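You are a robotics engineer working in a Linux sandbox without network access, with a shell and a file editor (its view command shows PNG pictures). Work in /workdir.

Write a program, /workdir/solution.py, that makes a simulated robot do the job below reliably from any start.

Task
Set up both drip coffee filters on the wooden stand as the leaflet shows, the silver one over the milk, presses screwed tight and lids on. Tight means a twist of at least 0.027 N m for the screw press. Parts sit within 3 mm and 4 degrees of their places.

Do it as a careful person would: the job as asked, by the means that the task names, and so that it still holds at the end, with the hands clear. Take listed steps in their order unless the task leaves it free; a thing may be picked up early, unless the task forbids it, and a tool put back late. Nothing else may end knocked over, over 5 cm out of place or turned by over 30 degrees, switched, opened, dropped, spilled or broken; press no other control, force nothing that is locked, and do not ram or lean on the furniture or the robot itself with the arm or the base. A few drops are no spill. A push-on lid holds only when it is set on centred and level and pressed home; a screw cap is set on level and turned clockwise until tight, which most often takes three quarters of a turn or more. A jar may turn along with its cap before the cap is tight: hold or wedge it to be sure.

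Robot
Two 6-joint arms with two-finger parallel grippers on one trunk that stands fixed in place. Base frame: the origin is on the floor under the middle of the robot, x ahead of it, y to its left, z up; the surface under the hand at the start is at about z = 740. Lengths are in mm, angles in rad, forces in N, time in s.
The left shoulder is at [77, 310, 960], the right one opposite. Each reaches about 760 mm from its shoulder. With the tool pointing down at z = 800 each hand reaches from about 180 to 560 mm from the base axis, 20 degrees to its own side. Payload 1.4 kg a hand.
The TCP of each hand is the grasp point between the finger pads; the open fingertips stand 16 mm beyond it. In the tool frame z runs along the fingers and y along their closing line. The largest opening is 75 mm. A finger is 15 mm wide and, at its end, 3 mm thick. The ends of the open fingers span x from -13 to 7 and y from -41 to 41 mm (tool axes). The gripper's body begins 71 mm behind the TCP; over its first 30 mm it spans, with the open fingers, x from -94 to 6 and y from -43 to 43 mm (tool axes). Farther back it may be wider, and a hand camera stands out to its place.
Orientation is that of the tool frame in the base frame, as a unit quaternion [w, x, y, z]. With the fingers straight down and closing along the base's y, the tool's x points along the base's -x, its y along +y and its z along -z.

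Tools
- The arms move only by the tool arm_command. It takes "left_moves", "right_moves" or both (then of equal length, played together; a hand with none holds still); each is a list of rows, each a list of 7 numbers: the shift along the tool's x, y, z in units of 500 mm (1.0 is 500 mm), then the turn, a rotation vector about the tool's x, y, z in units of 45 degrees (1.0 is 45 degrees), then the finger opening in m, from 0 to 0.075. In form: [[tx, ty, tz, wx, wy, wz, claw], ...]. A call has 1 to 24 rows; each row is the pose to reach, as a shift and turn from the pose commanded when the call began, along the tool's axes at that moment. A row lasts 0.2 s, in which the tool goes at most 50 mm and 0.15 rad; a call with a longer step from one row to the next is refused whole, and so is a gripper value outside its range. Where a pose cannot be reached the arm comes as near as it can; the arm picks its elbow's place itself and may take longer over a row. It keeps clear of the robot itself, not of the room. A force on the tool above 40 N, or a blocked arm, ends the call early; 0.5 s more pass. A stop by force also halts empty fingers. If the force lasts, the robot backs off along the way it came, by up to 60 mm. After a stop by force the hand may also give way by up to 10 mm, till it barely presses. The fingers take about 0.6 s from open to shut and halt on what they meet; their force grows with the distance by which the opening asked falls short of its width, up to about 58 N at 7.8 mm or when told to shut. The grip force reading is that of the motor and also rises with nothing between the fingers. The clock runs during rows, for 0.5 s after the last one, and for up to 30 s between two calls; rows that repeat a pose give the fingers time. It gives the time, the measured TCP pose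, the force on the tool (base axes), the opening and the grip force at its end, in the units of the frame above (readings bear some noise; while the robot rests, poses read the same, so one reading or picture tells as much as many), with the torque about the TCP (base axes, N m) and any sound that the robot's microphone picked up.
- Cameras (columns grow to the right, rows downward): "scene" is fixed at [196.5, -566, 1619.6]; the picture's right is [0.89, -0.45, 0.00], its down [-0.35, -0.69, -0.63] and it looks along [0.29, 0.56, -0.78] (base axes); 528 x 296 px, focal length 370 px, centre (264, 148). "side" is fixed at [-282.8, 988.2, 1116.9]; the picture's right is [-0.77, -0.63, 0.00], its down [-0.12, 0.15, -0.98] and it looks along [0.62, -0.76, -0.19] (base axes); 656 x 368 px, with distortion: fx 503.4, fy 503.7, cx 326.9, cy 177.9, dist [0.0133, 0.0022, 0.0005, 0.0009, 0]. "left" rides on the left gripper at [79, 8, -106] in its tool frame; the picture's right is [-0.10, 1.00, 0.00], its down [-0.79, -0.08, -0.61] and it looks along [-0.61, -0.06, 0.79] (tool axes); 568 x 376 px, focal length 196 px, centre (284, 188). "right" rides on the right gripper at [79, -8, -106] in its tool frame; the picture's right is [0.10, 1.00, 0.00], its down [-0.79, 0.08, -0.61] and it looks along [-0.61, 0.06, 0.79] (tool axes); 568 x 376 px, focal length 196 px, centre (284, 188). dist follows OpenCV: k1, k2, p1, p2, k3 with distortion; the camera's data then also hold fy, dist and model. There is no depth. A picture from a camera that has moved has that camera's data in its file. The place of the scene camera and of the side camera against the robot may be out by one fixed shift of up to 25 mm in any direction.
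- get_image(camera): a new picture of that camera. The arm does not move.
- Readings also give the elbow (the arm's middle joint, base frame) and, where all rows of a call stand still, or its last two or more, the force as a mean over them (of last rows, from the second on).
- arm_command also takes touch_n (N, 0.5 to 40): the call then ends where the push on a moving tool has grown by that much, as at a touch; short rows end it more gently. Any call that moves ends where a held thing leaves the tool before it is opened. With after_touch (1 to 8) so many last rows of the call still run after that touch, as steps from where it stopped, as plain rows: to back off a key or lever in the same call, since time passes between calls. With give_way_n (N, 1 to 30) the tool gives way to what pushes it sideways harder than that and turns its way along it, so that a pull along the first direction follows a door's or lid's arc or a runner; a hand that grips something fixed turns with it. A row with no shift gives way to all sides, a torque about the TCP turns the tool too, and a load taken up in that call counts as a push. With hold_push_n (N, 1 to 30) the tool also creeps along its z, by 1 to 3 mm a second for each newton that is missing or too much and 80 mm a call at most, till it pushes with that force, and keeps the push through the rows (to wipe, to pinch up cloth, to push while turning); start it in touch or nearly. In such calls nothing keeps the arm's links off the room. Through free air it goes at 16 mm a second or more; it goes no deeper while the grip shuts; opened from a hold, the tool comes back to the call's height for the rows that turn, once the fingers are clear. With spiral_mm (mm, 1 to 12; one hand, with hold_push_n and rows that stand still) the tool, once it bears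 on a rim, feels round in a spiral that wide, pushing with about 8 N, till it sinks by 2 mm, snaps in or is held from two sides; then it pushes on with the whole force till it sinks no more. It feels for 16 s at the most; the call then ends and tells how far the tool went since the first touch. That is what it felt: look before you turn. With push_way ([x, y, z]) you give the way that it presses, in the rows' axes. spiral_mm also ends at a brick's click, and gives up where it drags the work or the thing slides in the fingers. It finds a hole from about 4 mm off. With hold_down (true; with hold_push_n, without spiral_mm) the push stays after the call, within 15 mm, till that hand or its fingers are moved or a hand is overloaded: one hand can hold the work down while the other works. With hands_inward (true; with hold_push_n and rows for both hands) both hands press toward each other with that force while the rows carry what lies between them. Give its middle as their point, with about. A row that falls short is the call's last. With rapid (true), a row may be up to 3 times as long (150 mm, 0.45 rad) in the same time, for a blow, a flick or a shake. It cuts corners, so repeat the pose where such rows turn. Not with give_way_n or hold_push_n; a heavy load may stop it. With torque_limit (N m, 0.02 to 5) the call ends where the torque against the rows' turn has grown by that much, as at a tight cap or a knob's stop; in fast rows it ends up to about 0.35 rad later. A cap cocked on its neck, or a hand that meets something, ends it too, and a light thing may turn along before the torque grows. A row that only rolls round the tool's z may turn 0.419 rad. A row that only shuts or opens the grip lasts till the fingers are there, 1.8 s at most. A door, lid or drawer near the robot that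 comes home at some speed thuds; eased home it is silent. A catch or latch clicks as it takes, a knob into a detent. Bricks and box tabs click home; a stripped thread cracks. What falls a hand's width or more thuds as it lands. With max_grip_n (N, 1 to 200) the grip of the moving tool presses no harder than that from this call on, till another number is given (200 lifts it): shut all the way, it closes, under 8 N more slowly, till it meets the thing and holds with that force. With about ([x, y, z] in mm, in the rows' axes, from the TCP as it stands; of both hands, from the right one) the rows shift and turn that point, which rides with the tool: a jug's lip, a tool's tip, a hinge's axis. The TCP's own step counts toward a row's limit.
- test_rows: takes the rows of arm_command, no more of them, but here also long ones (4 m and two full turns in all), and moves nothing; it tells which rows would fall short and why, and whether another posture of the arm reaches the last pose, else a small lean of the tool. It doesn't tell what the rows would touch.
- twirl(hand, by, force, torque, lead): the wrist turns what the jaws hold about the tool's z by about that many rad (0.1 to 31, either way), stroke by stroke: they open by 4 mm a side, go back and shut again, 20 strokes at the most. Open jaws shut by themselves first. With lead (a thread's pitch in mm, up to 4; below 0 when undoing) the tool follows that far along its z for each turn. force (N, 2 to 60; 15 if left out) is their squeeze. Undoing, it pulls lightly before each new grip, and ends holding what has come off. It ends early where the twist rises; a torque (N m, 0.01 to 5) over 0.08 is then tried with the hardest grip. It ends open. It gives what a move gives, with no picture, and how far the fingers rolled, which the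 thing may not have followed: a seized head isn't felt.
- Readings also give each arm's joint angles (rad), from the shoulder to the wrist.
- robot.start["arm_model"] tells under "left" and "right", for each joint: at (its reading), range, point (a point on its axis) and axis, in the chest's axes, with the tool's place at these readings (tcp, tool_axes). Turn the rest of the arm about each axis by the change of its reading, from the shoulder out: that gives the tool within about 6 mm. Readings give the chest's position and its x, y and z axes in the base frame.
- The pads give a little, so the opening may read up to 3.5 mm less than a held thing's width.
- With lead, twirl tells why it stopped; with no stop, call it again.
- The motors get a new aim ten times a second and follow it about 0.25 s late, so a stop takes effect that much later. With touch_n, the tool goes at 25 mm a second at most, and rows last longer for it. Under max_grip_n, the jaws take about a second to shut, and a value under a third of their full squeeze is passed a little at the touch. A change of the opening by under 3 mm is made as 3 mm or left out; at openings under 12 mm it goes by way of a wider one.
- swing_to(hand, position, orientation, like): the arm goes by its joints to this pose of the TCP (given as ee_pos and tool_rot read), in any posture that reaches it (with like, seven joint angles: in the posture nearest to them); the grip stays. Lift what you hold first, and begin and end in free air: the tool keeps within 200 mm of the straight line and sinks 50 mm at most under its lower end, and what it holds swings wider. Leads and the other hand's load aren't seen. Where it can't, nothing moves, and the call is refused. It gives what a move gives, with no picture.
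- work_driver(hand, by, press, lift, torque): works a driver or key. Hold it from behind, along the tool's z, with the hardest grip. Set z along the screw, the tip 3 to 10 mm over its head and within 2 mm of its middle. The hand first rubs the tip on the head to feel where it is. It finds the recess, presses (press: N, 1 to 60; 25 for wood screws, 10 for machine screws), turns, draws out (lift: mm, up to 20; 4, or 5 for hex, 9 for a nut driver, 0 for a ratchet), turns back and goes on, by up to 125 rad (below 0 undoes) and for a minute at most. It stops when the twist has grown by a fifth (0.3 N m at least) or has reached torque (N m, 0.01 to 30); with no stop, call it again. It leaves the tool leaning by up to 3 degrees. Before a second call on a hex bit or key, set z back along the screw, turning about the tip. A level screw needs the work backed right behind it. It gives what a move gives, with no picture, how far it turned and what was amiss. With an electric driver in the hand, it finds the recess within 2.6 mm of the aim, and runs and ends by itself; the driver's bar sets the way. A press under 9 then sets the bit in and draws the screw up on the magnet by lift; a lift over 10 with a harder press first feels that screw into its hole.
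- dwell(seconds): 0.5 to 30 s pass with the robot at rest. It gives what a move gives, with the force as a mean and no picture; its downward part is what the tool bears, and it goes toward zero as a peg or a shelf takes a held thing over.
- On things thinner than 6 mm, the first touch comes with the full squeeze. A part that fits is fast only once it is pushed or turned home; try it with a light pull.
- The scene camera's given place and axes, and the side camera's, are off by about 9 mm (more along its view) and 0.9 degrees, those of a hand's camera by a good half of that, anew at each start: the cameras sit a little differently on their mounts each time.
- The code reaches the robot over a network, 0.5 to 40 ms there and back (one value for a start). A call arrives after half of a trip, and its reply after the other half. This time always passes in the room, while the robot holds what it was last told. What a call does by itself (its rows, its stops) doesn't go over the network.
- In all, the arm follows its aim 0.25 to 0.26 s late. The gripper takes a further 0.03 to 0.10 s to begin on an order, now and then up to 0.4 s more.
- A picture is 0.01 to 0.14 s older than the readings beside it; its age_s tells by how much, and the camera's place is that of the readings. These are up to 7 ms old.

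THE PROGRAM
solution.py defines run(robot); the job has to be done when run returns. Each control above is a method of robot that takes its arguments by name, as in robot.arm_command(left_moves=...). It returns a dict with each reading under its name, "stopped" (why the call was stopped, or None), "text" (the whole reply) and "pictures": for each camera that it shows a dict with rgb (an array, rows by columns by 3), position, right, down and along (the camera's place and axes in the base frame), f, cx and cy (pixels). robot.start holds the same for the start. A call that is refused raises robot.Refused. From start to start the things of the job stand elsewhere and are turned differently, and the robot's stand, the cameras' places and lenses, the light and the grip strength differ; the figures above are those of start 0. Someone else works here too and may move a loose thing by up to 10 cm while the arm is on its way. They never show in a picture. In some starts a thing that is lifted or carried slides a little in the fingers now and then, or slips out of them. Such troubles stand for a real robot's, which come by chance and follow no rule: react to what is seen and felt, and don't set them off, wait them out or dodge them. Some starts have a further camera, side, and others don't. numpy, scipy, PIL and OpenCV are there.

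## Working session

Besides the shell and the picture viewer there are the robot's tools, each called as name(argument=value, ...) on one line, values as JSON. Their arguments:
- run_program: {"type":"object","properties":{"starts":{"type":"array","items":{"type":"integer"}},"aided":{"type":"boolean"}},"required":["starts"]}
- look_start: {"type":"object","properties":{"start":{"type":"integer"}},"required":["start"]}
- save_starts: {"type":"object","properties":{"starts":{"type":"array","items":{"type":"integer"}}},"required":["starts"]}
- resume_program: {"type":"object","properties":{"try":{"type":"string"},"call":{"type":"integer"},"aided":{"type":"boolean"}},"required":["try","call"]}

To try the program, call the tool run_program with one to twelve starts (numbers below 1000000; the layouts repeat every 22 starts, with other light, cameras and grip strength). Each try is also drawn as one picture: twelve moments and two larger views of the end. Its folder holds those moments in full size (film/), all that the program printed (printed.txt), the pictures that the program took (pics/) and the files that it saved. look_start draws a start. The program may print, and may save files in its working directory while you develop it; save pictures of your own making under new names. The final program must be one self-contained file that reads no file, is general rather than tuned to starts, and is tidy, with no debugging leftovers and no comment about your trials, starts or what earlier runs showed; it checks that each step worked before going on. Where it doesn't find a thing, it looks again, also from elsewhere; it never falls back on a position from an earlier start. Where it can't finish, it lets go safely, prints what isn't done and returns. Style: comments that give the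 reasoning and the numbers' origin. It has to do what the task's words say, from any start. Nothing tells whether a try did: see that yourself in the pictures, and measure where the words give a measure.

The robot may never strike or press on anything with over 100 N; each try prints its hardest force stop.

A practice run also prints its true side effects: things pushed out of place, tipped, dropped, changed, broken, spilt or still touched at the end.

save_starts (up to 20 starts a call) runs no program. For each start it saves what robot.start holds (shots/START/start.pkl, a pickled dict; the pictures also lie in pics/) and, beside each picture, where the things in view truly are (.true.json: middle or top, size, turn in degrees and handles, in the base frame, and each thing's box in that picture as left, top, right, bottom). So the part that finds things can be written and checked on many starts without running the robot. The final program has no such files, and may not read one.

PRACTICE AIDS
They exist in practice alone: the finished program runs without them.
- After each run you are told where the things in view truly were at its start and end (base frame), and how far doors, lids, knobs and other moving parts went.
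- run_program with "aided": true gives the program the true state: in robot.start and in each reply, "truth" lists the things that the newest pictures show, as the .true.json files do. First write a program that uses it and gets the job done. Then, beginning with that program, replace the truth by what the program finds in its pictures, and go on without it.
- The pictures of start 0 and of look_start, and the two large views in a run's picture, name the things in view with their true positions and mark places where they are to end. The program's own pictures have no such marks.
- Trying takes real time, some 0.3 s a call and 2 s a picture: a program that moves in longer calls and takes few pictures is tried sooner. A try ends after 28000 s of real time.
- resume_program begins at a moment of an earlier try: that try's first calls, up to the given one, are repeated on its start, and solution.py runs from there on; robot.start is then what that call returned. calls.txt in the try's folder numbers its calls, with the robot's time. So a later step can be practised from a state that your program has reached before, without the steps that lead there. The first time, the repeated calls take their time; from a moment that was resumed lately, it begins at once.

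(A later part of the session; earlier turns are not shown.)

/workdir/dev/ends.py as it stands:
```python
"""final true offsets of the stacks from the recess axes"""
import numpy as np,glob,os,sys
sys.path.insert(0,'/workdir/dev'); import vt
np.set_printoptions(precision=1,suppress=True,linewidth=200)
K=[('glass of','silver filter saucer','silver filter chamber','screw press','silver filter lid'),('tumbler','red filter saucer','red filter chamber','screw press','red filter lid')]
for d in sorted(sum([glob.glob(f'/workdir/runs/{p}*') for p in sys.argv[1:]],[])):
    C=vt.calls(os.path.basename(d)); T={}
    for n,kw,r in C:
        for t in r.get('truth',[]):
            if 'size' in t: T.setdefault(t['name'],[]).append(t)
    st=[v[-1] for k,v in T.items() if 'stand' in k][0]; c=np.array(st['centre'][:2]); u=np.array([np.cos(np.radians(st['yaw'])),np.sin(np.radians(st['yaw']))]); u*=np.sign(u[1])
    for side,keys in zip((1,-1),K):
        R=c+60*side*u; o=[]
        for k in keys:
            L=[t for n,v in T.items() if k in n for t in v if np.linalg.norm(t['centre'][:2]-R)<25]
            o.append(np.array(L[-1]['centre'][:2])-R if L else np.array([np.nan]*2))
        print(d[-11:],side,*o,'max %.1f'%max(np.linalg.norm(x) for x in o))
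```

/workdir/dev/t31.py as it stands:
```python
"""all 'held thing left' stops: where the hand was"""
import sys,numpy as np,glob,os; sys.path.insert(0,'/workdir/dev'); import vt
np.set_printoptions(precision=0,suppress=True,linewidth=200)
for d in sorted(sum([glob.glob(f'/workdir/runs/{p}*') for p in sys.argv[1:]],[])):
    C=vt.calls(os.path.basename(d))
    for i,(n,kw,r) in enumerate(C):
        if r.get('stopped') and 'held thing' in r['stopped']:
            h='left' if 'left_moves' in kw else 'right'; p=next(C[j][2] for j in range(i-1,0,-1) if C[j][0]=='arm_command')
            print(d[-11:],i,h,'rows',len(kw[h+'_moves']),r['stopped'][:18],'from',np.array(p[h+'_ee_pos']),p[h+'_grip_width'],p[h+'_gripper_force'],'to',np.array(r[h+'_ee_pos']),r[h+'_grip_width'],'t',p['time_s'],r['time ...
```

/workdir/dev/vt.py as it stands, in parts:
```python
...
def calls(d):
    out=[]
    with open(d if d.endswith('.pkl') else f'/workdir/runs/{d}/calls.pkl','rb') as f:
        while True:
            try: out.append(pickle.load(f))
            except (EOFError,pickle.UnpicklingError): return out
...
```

```bash
cd /workdir && cp -r src src_028; python dev/ends.py 028 | awk '{print substr($1,10),$2,$NF}' | tr '\n' ';'; echo; for s in 50 51 52 53 54 55 56 57 58; do echo -n "$s: "; grep " centre \| jaws " runs/028_start$s/log.txt | sed -e 's/(array(//g; s/)//g; s/\[ */[/g; s/ *\]/]/g; s/  */ /g; s/, 894.0, 0//; s/\(jaws [-0-9.]* [-0-9.]*\) \[[^]]*\]/\1/; s/\], \[[^]]*\], 0$/]/' | cut -d' ' -f3- | sed -e 's/^centre/C/; s/^jaws/j/; s/ true /T/' | tr '\n' ' '; echo; done; python dev/t31.py 028; python - <<'E'
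import sys; sys.path.insert(0,'/workdir/dev'); import vt
for d,k in (('028_start59','red filter chamber'),('027_start48','tumbler'),('026_start43','glass of')):
    C=vt.calls(d); print([t for c in C for t in c[2].get('truth',[]) if k in t['name']][-1])
E
```

```text
50 1 1.5;50 -1 1.4;51 1 1.1;51 -1 1.8;52 1 1.5;52 -1 2.9;53 1 1.8;53 -1 3.1;54 1 2.4;54 -1 1.9;55 1 2.6;55 -1 1.7;56 1 2.6;56 -1 1.0;57 1 1.4;57 -1 2.2;58 1 2.9;58 -1 3.5;59 1 1.8;59 -1 1.1;
50: C [1.9 -2.7]T[1., -1.] C [2. -0.6]T[1., -1.] j 1.7 0.6 1.5 C [2.2 0.1]T[1., -1.] C [1. -2.5]T[1., -1.] j -0.7 -1.3 1.3 j -0.7 -0.2 0.5 C [-0.6 -3.8]T[-0., -2.] C [0.4 -1.8]T[-0., -2.] j 1.8 1.1 1.2 j 1.8 -0.8 0.7 j 1.8 0.3 0.6 C [1.5 -1.3]T[-0., -1.] C [2.1 0.9]T[-0., -1.] j 1.1 -2.7 -1.3 j 1.1 -0.4 -1.1 C [2.2 1.8]T[-1., 1.] C [0.4 1.5]T[0., 1.] C [0.9 0.3]T[0., 1.] j -0.6 -1.6 -0.2 j -0.6 0.5 -1.5 C [0.8 -1.]T[-1., -0.] 
51: C [4. 1.]T[3. , 1.5] C [3.3 -0.9]T[3. , 1.5] j -3.0 -1.1 0.9 j -3.0 1.1 0.6 j -3.0 -0.8 0.7 j -3.0 0.0 -1.3 C [2.6 -1.5]T[1. , 1.5] C [2.6 1.9]T[1. , 1.5] j 1.1 1.4 2.7 j 1.1 -0.4 2.0 C [2.6 5.]T[1. , 2.5] C [2.8 2.6]T[1. , 2.5] j -3.6 0.1 0.7 C [1.3 -0.4]T[-1. , -0.5] C [4.2 -0.4]T[3. , -1.5] C [3.4 -0.5]T[3. , -1.5] j 3.5 2.2 1.1 j 3.5 1.2 1.0 j 3.5 1.1 1.1 j 3.5 0.2 0.8 C [1.8 -0.1]T[1. , -1.5] C [1.5 0.]T[1. , -1.5] j 1.5 1.3 1.6 j 1.5 0.1 1.6 C [-0.6 0.2]T[-1. , -1.5] 
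52: C [2.5 1.5]T[1., 2.] C [2.9 0.2]T[1., 2.] j -2.6 -0.7 -1.1 C [2.4 -0.3]T[-0., 1.] C [1.1 -0.6]T[-0., 1.] j -1.1 -0.9 -0.1 j -1.1 -0.2 -0.4 C [0. -1.]T[-2., 2.] C [5.3 -3.4]T[4., -2.] C [5.3 -1.]T[4., -2.] j 5.0 2.1 -3.4 j 5.0 -1.1 -3.2 j 5.0 -0.6 -2.5 C [4. 1.5]T[0., 1.] C [0.6 -0.2]T[0., 1.] j -0.5 -1.2 -0.2 j -0.5 0.3 -0.3 C [-0.5 -0.5]T[-1., 1.] 
53: C [0.3 0.3]T[-1.7, -0.5] C [2.5 -1.6]T[1.7, -1.5] C [2.3 -0.2]T[1.7, -1.5] j 2.1 -0.2 2.0 C [1.1 0.6]T[-0.3, -0.5] 
54: C [0.9 -2.8]T[-1.4, -1.9] C [1.6 -1.]T[-1.4, -1.9] j 1.5 1.5 2.1 j 1.5 -0.1 2.1 C [0.8 0.9]T[-2.4, 0.1] C [4.5 -1.4]T[2.4, -2.1] C [3. -0.8]T[2.4, -2.1] j 3.1 3.2 0.2 j 3.1 -0.6 0.2 C [0.6 -0.4]T[-0.6, -1.1] 
55: C [2.8 -4.2]T[-0.6, -3.5] C [1.7 -2.3]T[-0.6, -3.5] j 2.8 1.3 -0.3 j 2.8 0.6 -0.1 C [0.9 -0.6]T[-1.6, -1.5] C [4.4 -0.2]T[3.6, -1.5] C [3.5 -0.2]T[3.6, -1.5] j 3.5 -0.5 0.3 C [0.6 0.1]T[-0.4, -0.5] 
56: C [1.4 1.8]T[0.2, 0.4] C [2.9 0.3]T[0.2, 0.4] j -1.0 0.5 1.4 C [2.8 -1.3]T[-0.8, -0.6] C [0.6 2.3]T[-0.8, -0.6] j -0.4 0.3 1.3 C [0.3 3.]T[-0.8, -0.6] C [2.2 -0.1]T[-0.8, -0.6] j -0.1 -0.3 1.7 C [3.2 -0.5]T[-0.8, -0.6] C [0.6 2.5]T[-0.8, -0.6] j -0.6 -0.4 0.4 C [0. 3.3]T[-0.8, -0.6] C [-0.5 -1.2]T[-2.2, -0.4] 
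57: C [4.4 -0.1]T[3.1, 0.6] C [3.3 -1.9]T[3.1, 0.6] j -2.7 0.2 0.8 C [1.6 -2.]T[-0.9, -0.4] C [1.9 1.]T[-0.9, -0.4] j -0.0 0.3 0.6 C [2.6 1.2]T[0.1, -1.4] C [1.6 -1.7]T[0.1, -1.4] j -0.7 -1.6 1.1 j -0.7 -0.6 0.8 C [-0.1 -3.9]T[-0.9, -1.4] C [1.1 -2.1]T[-0.9, -1.4] j 2.1 1.2 2.2 j 2.1 0.3 2.4 C [1.7 -1.2]T[-0.9, -0.4] C [3.6 2.2]T[2.9, 2.4] C [3.9 0.]T[2.9, 2.4] j -3.3 -2.2 0.9 j -3.3 0.9 -0.1 j -3.3 -0.5 0.4 C [2.9 -1.6]T[-0.1, -0.6] C [1.2 0.5]T[-0.1, -0.6] j 0.8 0.4 -0.2 C [0.4 1.4]T[-0.1, -0.6] 
58: C [-1.1 2.]T[-4.5, 1.5] C [-1.8 1.8]T[-4.5, 1.5] j -2.5 -1.2 -0.2 j -2.5 -0.2 -0.4 C [-0.7 0.9]T[-3.5, -0.5] C [3.7 -2.8]T[2.5, -1.5] C [4.1 -0.1]T[2.5, -1.5] j 3.2 -0.9 0.7 j 3.2 -1.0 1.2 j 3.2 -1.0 1.3 j 3.2 -1.0 1.2 C [3.1 1.3]T[-0.5, 0.5] C [-0. -0.5]T[-0.5, 0.5] j 0.3 -1.9 2.5 j 0.3 -0.9 2.6 j 0.3 -0.3 3.0 C [0.8 -0.1]T[0.5, 1.5] 
028_start59 195 right rows 24 stopped in row 14  from [ 706. -339.  796.] 51.4 20.6 to [ 616. -258.  906.] 14.9 t 301.2 305.9 {'heard': 'thud'}
{'name': 'red filter chamber', 'centre': [593.0, -247.0, 774.0], 'size': [52.0, 52.0, 52.0], 'yaw': 69.0, 'tilt': 89, 'foot_top_z': [737.0, 812.0]}
{'name': 'empty coffee tumbler', 'centre': [414.0, -9.0, 768.0], 'size': [56.0, 56.0, 82.0], 'yaw': -140.0, 'tilt': 90, 'foot_top_z': [730.0, 806.0]}
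{'name': 'glass of condensed milk', 'centre': [565.0, 257.0, 776.0], 'size': [56.0, 56.0, 82.0], 'yaw': -166.0, 'tilt': 90, 'foot_top_z': [737.0, 815.0]}
```

```bash
cd /workdir; ls; wc -l src/*.py
```

```text
__pycache__
dev
pics
runs
shots
solution.py
src
src_020
src_024
src_025
src_026
src_027
src_028
start0
   92 src/a_geometry.py
  258 src/b_things.py
  254 src/c_vision.py
  151 src/d_arm.py
  154 src/e_finding.py
  138 src/f_planning.py
  580 src/g_job.py
 1627 total
```

```bash
cd /workdir; cat src/a_geometry.py src/b_things.py
```

```text
import contextlib
import copy
import itertools
from dataclasses import dataclass

import cv2
import numpy as np

UP = np.array([0.0, 0.0, 1.0])
TABLE = 740.0
BOARD = 748.0


def rot(vector):
    return cv2.Rodrigues(np.asarray(vector, float))[0]


def rotvec(matrix):
    skew = np.array([matrix[2, 1] - matrix[1, 2], matrix[0, 2] - matrix[2, 0], matrix[1, 0] - matrix[0, 1]]) / 2
    sine = norm(skew)
    return skew if sine < 1e-9 else skew * np.arctan2(sine, (np.trace(matrix) - 1) / 2) / sine


def norm(vector):
    return np.linalg.norm(vector, axis=-1)


def unit(vector):
    return vector / (norm(vector)[..., None] + 1e-12)


def nearest_rotation(matrix):
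    u, _, v = np.linalg.svd(matrix)
    return u @ v


def leaning(axis):
    """The shortest turn that takes the vertical to this axis."""
    return rot(unit(np.cross(UP, axis)) * np.arccos(np.clip(axis[2], -1, 1)))


def facing(yaw, tilt):
    """The tool pointing down, tipped forward by tilt and headed along yaw (degrees), its jaws level."""
    return rot(UP * np.radians(yaw)) @ rot([0, -np.radians(tilt), 0]) @ np.diag([-1.0, 1.0, -1.0])


JOINTS = [0, 1, 3, 4, 5, 6]


class Chain:
    def __init__(self, start, hand):
        model, chest = start["arm_model"][hand], np.array(start["chest position"])
        self.zero = np.array(model["at"])[JOINTS]
        self.low, self.high = np.array(model["range"])[JOINTS].T
        self.points = np.array(model["point"])[JOINTS] + chest
        self.axes = unit(np.array(model["axis"])[JOINTS])
        self.tcp = np.array(model["tcp"]) + chest
        self.tool = nearest_rotation(np.array(model["tool_axes"]).T)
        # Restate the chain with the first joint at 0 and the three wrist axes square to each other.
        square = self.zero.copy()
        square[0], square[4] = 0, np.pi / 2
        self.tcp, self.tool, self.points, self.axes = self.forward(square)
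        self.zero = square
        self.wrist = self.points[5] + self.axes[5] * ((self.points[4] - self.points[5]) @ self.axes[5])
        self.wrist_axes = np.array([self.axes[3], self.axes[4], np.cross(self.axes[3], self.axes[4])]).T

    def forward(self, q):
        turn, shift, points, axes = np.eye(3), np.zeros(3), [], []
        for point, axis, angle in zip(self.points, self.axes, q - self.zero):
            points.append(turn @ point + shift)
            axes.append(turn @ axis)
            turn = turn @ rot(axis * angle)
            shift = points[-1] - turn @ point
        return turn @ self.tcp + shift, turn @ self.tool, np.array(points), np.array(axes)

    def inverse(self, position, tool, bend=(-np.inf, np.inf)):
        """The joint angles for this pose, or for the nearest one with the elbow's angle inside of bend."""
        turn = tool @ self.tool.T
        wrist = position + turn @ (self.wrist - self.tcp) - self.points[0]
        yaw = np.arctan2(wrist[1], wrist[0])
        back = rot(-UP * yaw)
        m = self.wrist_axes.T @ back @ turn @ self.wrist_axes
        pitch, swing, roll = np.arctan2(-m[1, 2], m[2, 2]), np.arcsin(m[0, 2]), np.arctan2(m[0, 1], m[0, 0])
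        # Shoulder and elbow make a triangle in the arm's plane, written here as complex numbers z + ix.
        flat = lambda v: complex(v[2], v[0])
        upper, fore = flat(self.points[2] - self.points[1]), flat(self.points[3] - self.points[2])
        goal = flat(back @ wrist + self.points[0] - self.points[1])
        goal -= flat(self.wrist - self.points[3]) * np.exp(1j * pitch)
        cosine = (abs(goal) ** 2 - abs(upper) ** 2 - abs(fore) ** 2) / (2 * abs(upper) * abs(fore))
        elbow = np.clip(np.arccos(np.clip(cosine, -1, 1)) - np.angle(fore / upper), *(bend - self.zero[2]))
        shoulder = np.angle(goal / (upper + fore * np.exp(1j * elbow)))
        return self.zero + [yaw * self.axes[0, 2], shoulder, elbow, pitch - shoulder - elbow, swing, roll]


@dataclass(eq=False)
class Shape:
    """A round part, measured up from its foot."""

    name: str
    rims: list
    walls: list
    discs: list
    height: float
    rise: float
    entry: float
    grip_height: float
    grip_width: float
    opening: float
    leeway: tuple
    weight: float = 0.3
    sure: float = 0.42


ALL, NEAR, FAR = 0, 1, -1
GLASS = Shape("glass", rims=[(28.2, 82, ALL), (24.6, 82, ALL), (27.5, 0.5, NEAR)], walls=[(28, 0, 82)], discs=[],
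              height=82, rise=0, entry=10, grip_height=58, grip_width=55.5, opening=70, leeway=(3, 5), weight=1.6,
              sure=0.24)
SAUCER = Shape("saucer", rims=[(40, 8, FAR), (39.7, 6.4, NEAR), (27.5, 17, FAR), (29.3, 17, NEAR), (29.2, 8.3, NEAR)],
               walls=[(23.5, 0, 6), (40, 6, 8), (29.3, 8, 17)], discs=[(40, 7)],
               height=17, rise=76, entry=6, grip_height=15.5, grip_width=58.8, opening=72, leeway=(3, 2.3))
CHAMBER = Shape("chamber", rims=[(24.1, 52, ALL), (25.7, 0.4, NEAR)], walls=[(26, 0, 52)], discs=[(26, 0)],
                height=52, rise=8, entry=9, grip_height=34, grip_width=51.5, opening=65, leeway=(3, 4))
PRESS = Shape("press", rims=[(21.8, 2, FAR), (21.8, 0, NEAR), (6.8, 33, FAR)],
              walls=[(22, 0, 2), (4.4, 2, 21), (7, 21, 33)], discs=[(22, 1), (7, 32)],
              height=33, rise=21, entry=31, grip_height=28.5, grip_width=13.8, opening=23, leeway=(2.5, 2.3))
LID = Shape("lid", rims=[(29, 7, FAR), (29, 6, NEAR), (6.2, 24.6, FAR), (6.4, 13.3, NEAR)],
            walls=[(22.5, 0, 6), (29, 6, 7), (6.5, 13, 25)], discs=[(28.6, 6.5), (18, 10), (6.5, 24)],
            height=25, rise=46, entry=6, grip_height=21.5, grip_width=12.8, opening=30, leeway=(2.5, 2.3))

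STAND_HALF = np.array([115.0, 60.0])
STAND_TOP = 761.0
RECESS_FLOOR = 751.0
RECESS_RADIUS = 29.4
RECESS_AT = 60.0


class Unknown:
    """Numbers that the pictures refine: how far they now lie from their prior, and how far they may."""

    def __init__(self, spread):
        self.spread = np.array(spread, float)
        self.value = np.zeros(len(self.spread))


class Thing:
    def __init__(self, position, turn):
        self.put(position, turn, np.zeros(6))

    def put(self, position, turn, spread, axes=np.eye(3), pivot=0.0):
        """Take this pose as the prior. It may shift along and turn round these axes, about a point pivot mm up."""
        self.prior, self.axes, self.pivot, self.error = (np.array(position, float), turn), axes, pivot, Unknown(spread)

    def start_at(self, position, turn):
        """Let the next fit begin at this pose, though it is still drawn toward the prior."""
        shift = position - self.prior[0] + (turn - self.prior[1])[:, 2] * self.pivot
        value = np.concatenate([shift @ self.axes, rotvec(turn @ self.prior[1].T) @ self.axes])
        self.error.value = value * (self.error.spread > 0)

    def loosen(self, spread):
        self.put(self.position, self.turn, spread)

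    @property
    def position(self):
        swung = (self.prior[1] - self.turn)[:, 2] * self.pivot if self.pivot else 0
        return self.prior[0] + self.axes @ self.error.value[:3] + swung

    @property
    def turn(self):
        return rot(self.axes @ self.error.value[3:]) @ self.prior[1]

    def twists(self):
        return np.vstack([slides(self.axes.T), turns(self.position + self.turn[:, 2] * self.pivot, self.axes.T)])


def slides(directions):
    return np.hstack([directions, np.zeros_like(directions)])


def turns(points, directions):
    return np.hstack([np.cross(points, directions), directions])


def line(start, end, count):
    share = (np.arange(count) + 0.5)[:, None] / count
    return np.hstack([start + share * np.subtract(end, start), np.tile(unit(np.subtract(end, start)), (count, 1))])


def arc(radius, height, start, end, count):
    angle = start + (end - start) * (np.arange(count) + 0.5) / count
    c, s, zero = np.cos(angle), np.sin(angle), np.zeros(count)
    return np.array([radius * c, radius * s, zero + height, -s, c, zero]).T


def outline(shape, distance, step):
    """Points and tangents of the edges seen from this distance along x, one every step mm."""
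    pieces = []
    for radius, height, side in shape.rims:
        graze = np.arccos(radius / max(distance, radius))
        start, end = {ALL: (0, 2 * np.pi), NEAR: (-graze, graze), FAR: (graze, 2 * np.pi - graze)}[side]
        pieces.append(arc(radius, height, start, end, int(np.ceil(radius * (end - start) / step))))
    for radius, low, high in shape.walls:
        if high - low > 7:
            x = radius ** 2 / max(distance, radius)
            for y in np.sqrt(radius ** 2 - x ** 2) * np.array([1, -1]):
                pieces.append(line([x, y, low], [x, y, high], int(np.ceil((high - low) / step))))
    return pieces


def toward(eye, position, axis):
    """Axes with z along the part's axis and x toward the eye, and the eye's distance from that axis."""
    across = np.cross(axis, eye - position)
    y = unit(across)
    return np.stack([np.cross(y, axis), y, axis + 0 * y], -1), norm(across)


def beyond(a, b):
    """The distance from a square corner, from the distances outside of its two faces; below 0 inside."""
    return np.hypot(np.maximum(a, 0), np.maximum(b, 0)) + np.minimum(np.maximum(a, b), 0)


class Part(Thing):
    def __init__(self, name, shape, position=np.zeros(3), axis=UP):
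        super().__init__(position, leaning(axis))
        self.name, self.shape = name, shape
        self.below = None
        self.found = self.may_be_seated = self.seated = self.tight = False

    @property
    def axis(self):
        return self.turn[:, 2]

    @property
    def lean(self):
        return np.degrees(np.arccos(min(self.axis[2], 1)))

    def edges(self, eye, step):
        frame, distance = toward(eye, self.position, self.axis)
        local = np.vstack(outline(self.shape, distance, step))
        return self.position + local[:, :3] @ frame.T, local[:, 3:] @ frame.T

    def distance(self, points):
        local = (points - self.position) @ self.turn
        out, up = norm(local[..., :2]), local[..., 2]
        return np.min([beyond(out - radius, np.maximum(low - up, up - high)) for radius, low, high in self.shape.walls], 0)

    def may_hide(self, eye, thing):
        aside = norm(np.cross(unit(thing.position - eye), self.position - eye))
        return self.shape is not GLASS and (aside < 130 or isinstance(thing, Stand))

    def hides(self, eye, points):
        hidden = np.zeros(len(points), bool)
        start, way = (points - self.position) @ self.turn, unit(eye - points) @ self.turn
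        for radius, height in self.shape.discs:
            far = (height - start[:, 2]) / (way[:, 2] + 1e-9)
            hidden |= (far > 1) & (norm(start[:, :2] + far[:, None] * way[:, :2]) < radius - 0.5)
        a, b = (way[:, :2] ** 2).sum(1), (start[:, :2] * way[:, :2]).sum(1)
        for radius, low, high in self.shape.walls:
            square = b ** 2 - a * ((start[:, :2] ** 2).sum(1) - (radius - 0.3) ** 2)
            for sign in (1, -1):
                far = (sign * np.sqrt(abs(square)) - b) / a
                height = start[:, 2] + far * way[:, 2]
                hidden |= (square > 0) & (far > 1) & (height > low) & (height < high) & (far < norm(eye - points))
        return hidden


class Box(Thing):
    def __init__(self, centre, yaw, half, top):
        super().__init__([*centre, TABLE], rot(UP * yaw))
        self.half, self.top = np.array(half), top

    def distance(self, points):
        outside = abs((points - self.position) @ self.turn)[..., :2] - self.half
        return beyond(beyond(outside[..., 0], outside[..., 1]), points[..., 2] - self.top)


class Trug(Box):
    def edges(self, eye, step):
        """The straight parts of the rim, between its rounded corners."""
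        corners = np.column_stack([self.half * [[1, 1], [-1, 1], [-1, -1], [1, -1]], [self.top - TABLE] * 4])
        local = np.vstack([line(0.9 * a + 0.1 * b, 0.1 * a + 0.9 * b, 25) for a, b in zip(corners, np.roll(corners, -1, 0))])
        return self.position + local[:, :3] @ self.turn.T, local[:, 3:] @ self.turn.T

    def may_hide(self, eye, thing):
        return False


class Stand(Box):
    name = "stand"

    def __init__(self, centre, yaw):
        super().__init__(centre, yaw, STAND_HALF, STAND_TOP)

    def recess(self, side):
        return self.position + self.turn @ [side * RECESS_AT, 0, RECESS_FLOOR - TABLE]

    def edges(self, eye, step):
        eye, top = (eye - self.position) @ self.turn, STAND_TOP - TABLE
        corners = STAND_HALF * [[1, 1], [-1, 1], [-1, -1], [1, -1]]
        pieces = [arc(RECESS_RADIUS, top, 0, 2 * np.pi, int(185 / step)) + [x, 0, 0, 0, 0, 0]
                  for x in (RECESS_AT, -RECESS_AT)]
        for a, b in zip(corners, np.roll(corners, -1, 0)):
            seen = (eye[:2] - a) @ unit(a + b) > 0
            for height in (top, 1.2) if seen else (top,):
                pieces.append(line([*a, height], [*b, height], int(norm(b - a) / step / 2)))
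        local = np.vstack(pieces)
        return self.position + local[:, :3] @ self.turn.T, local[:, 3:] @ self.turn.T

    def may_hide(self, eye, thing):
        return thing is not self

    def hides(self, eye, points):
        local = (points - self.position) @ self.turn
        return (abs(local[:, :2]) < STAND_HALF - 1).all(1) & (local[:, 2] < STAND_TOP - TABLE - 0.5)


# One finger in the tool frame, y counted from its inner face.
FINGER_BACK = np.array([[6.5, 2.2, 13.5], [6.5, 7.1, -12.5], [6.5, 24.0, -52.0]])
FINGER_FACE = np.array([[-6.0, 0, 11.5], [-14.0, 0, 3.0], [-26.0, 0, -14.5]])
FINGER_HULL = np.array([[7, 0, 16], [7, 3, 16], [-8, 0, 16], [-8, 3, 16], [7, 8, -13], [7, 0, -62], [7, 27, -62],
                        [-62, 0, -62], [-62, 27, -62]], float)
PALM_HULL = np.array([[x, y, z] for x in (7, -94) for y in (-62, 62) for z in (-58, -130)], float)


def on_finger(points, side, opening):
    return (points + [0, opening / 2, 0]) * [1, side, 1]


def finger_edges(opening):
    pieces = []
    for side in (1, -1):
        for corners in (FINGER_BACK, FINGER_FACE):
            corners = on_finger(corners, side, opening)
            pieces += [line(a, b, int(norm(b - a) / 3)) for a, b in zip(corners, corners[1:])]
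    return np.vstack(pieces)


def grid(*steps):
    return np.stack(np.meshgrid(*steps, indexing="ij"), -1).reshape(-1, len(steps))


def hand_balls(opening):
    """The hand as balls in the tool frame, one row of x, y, z and radius each."""
    finger = [[x, y, z, 0] for z in (16, 8, 0, -8, -16, -26, -36, -47, -58)
              for x in np.linspace(7, np.interp(z, [-58, 16], [-60, -8]), 3)
              for y in (opening / 2, opening / 2 + np.interp(z, [-58, -13, 16], [26, 7.5, 3]))]
    rack = grid([-3, -30, -56, -83], [0, 25, opening / 2 + 22], [-72, -92], [11])
    half = np.vstack([finger, rack])
    body = grid([-44], [0], [-115, -150, -190, -230], [48])
    camera = [[30, 0, -125, 12], [55, 0, -122, 12], [85, 5, -113, 19], [85, -5, -113, 19]]
    return np.vstack([half, half * [1, -1, 1, 1], body, camera])
```

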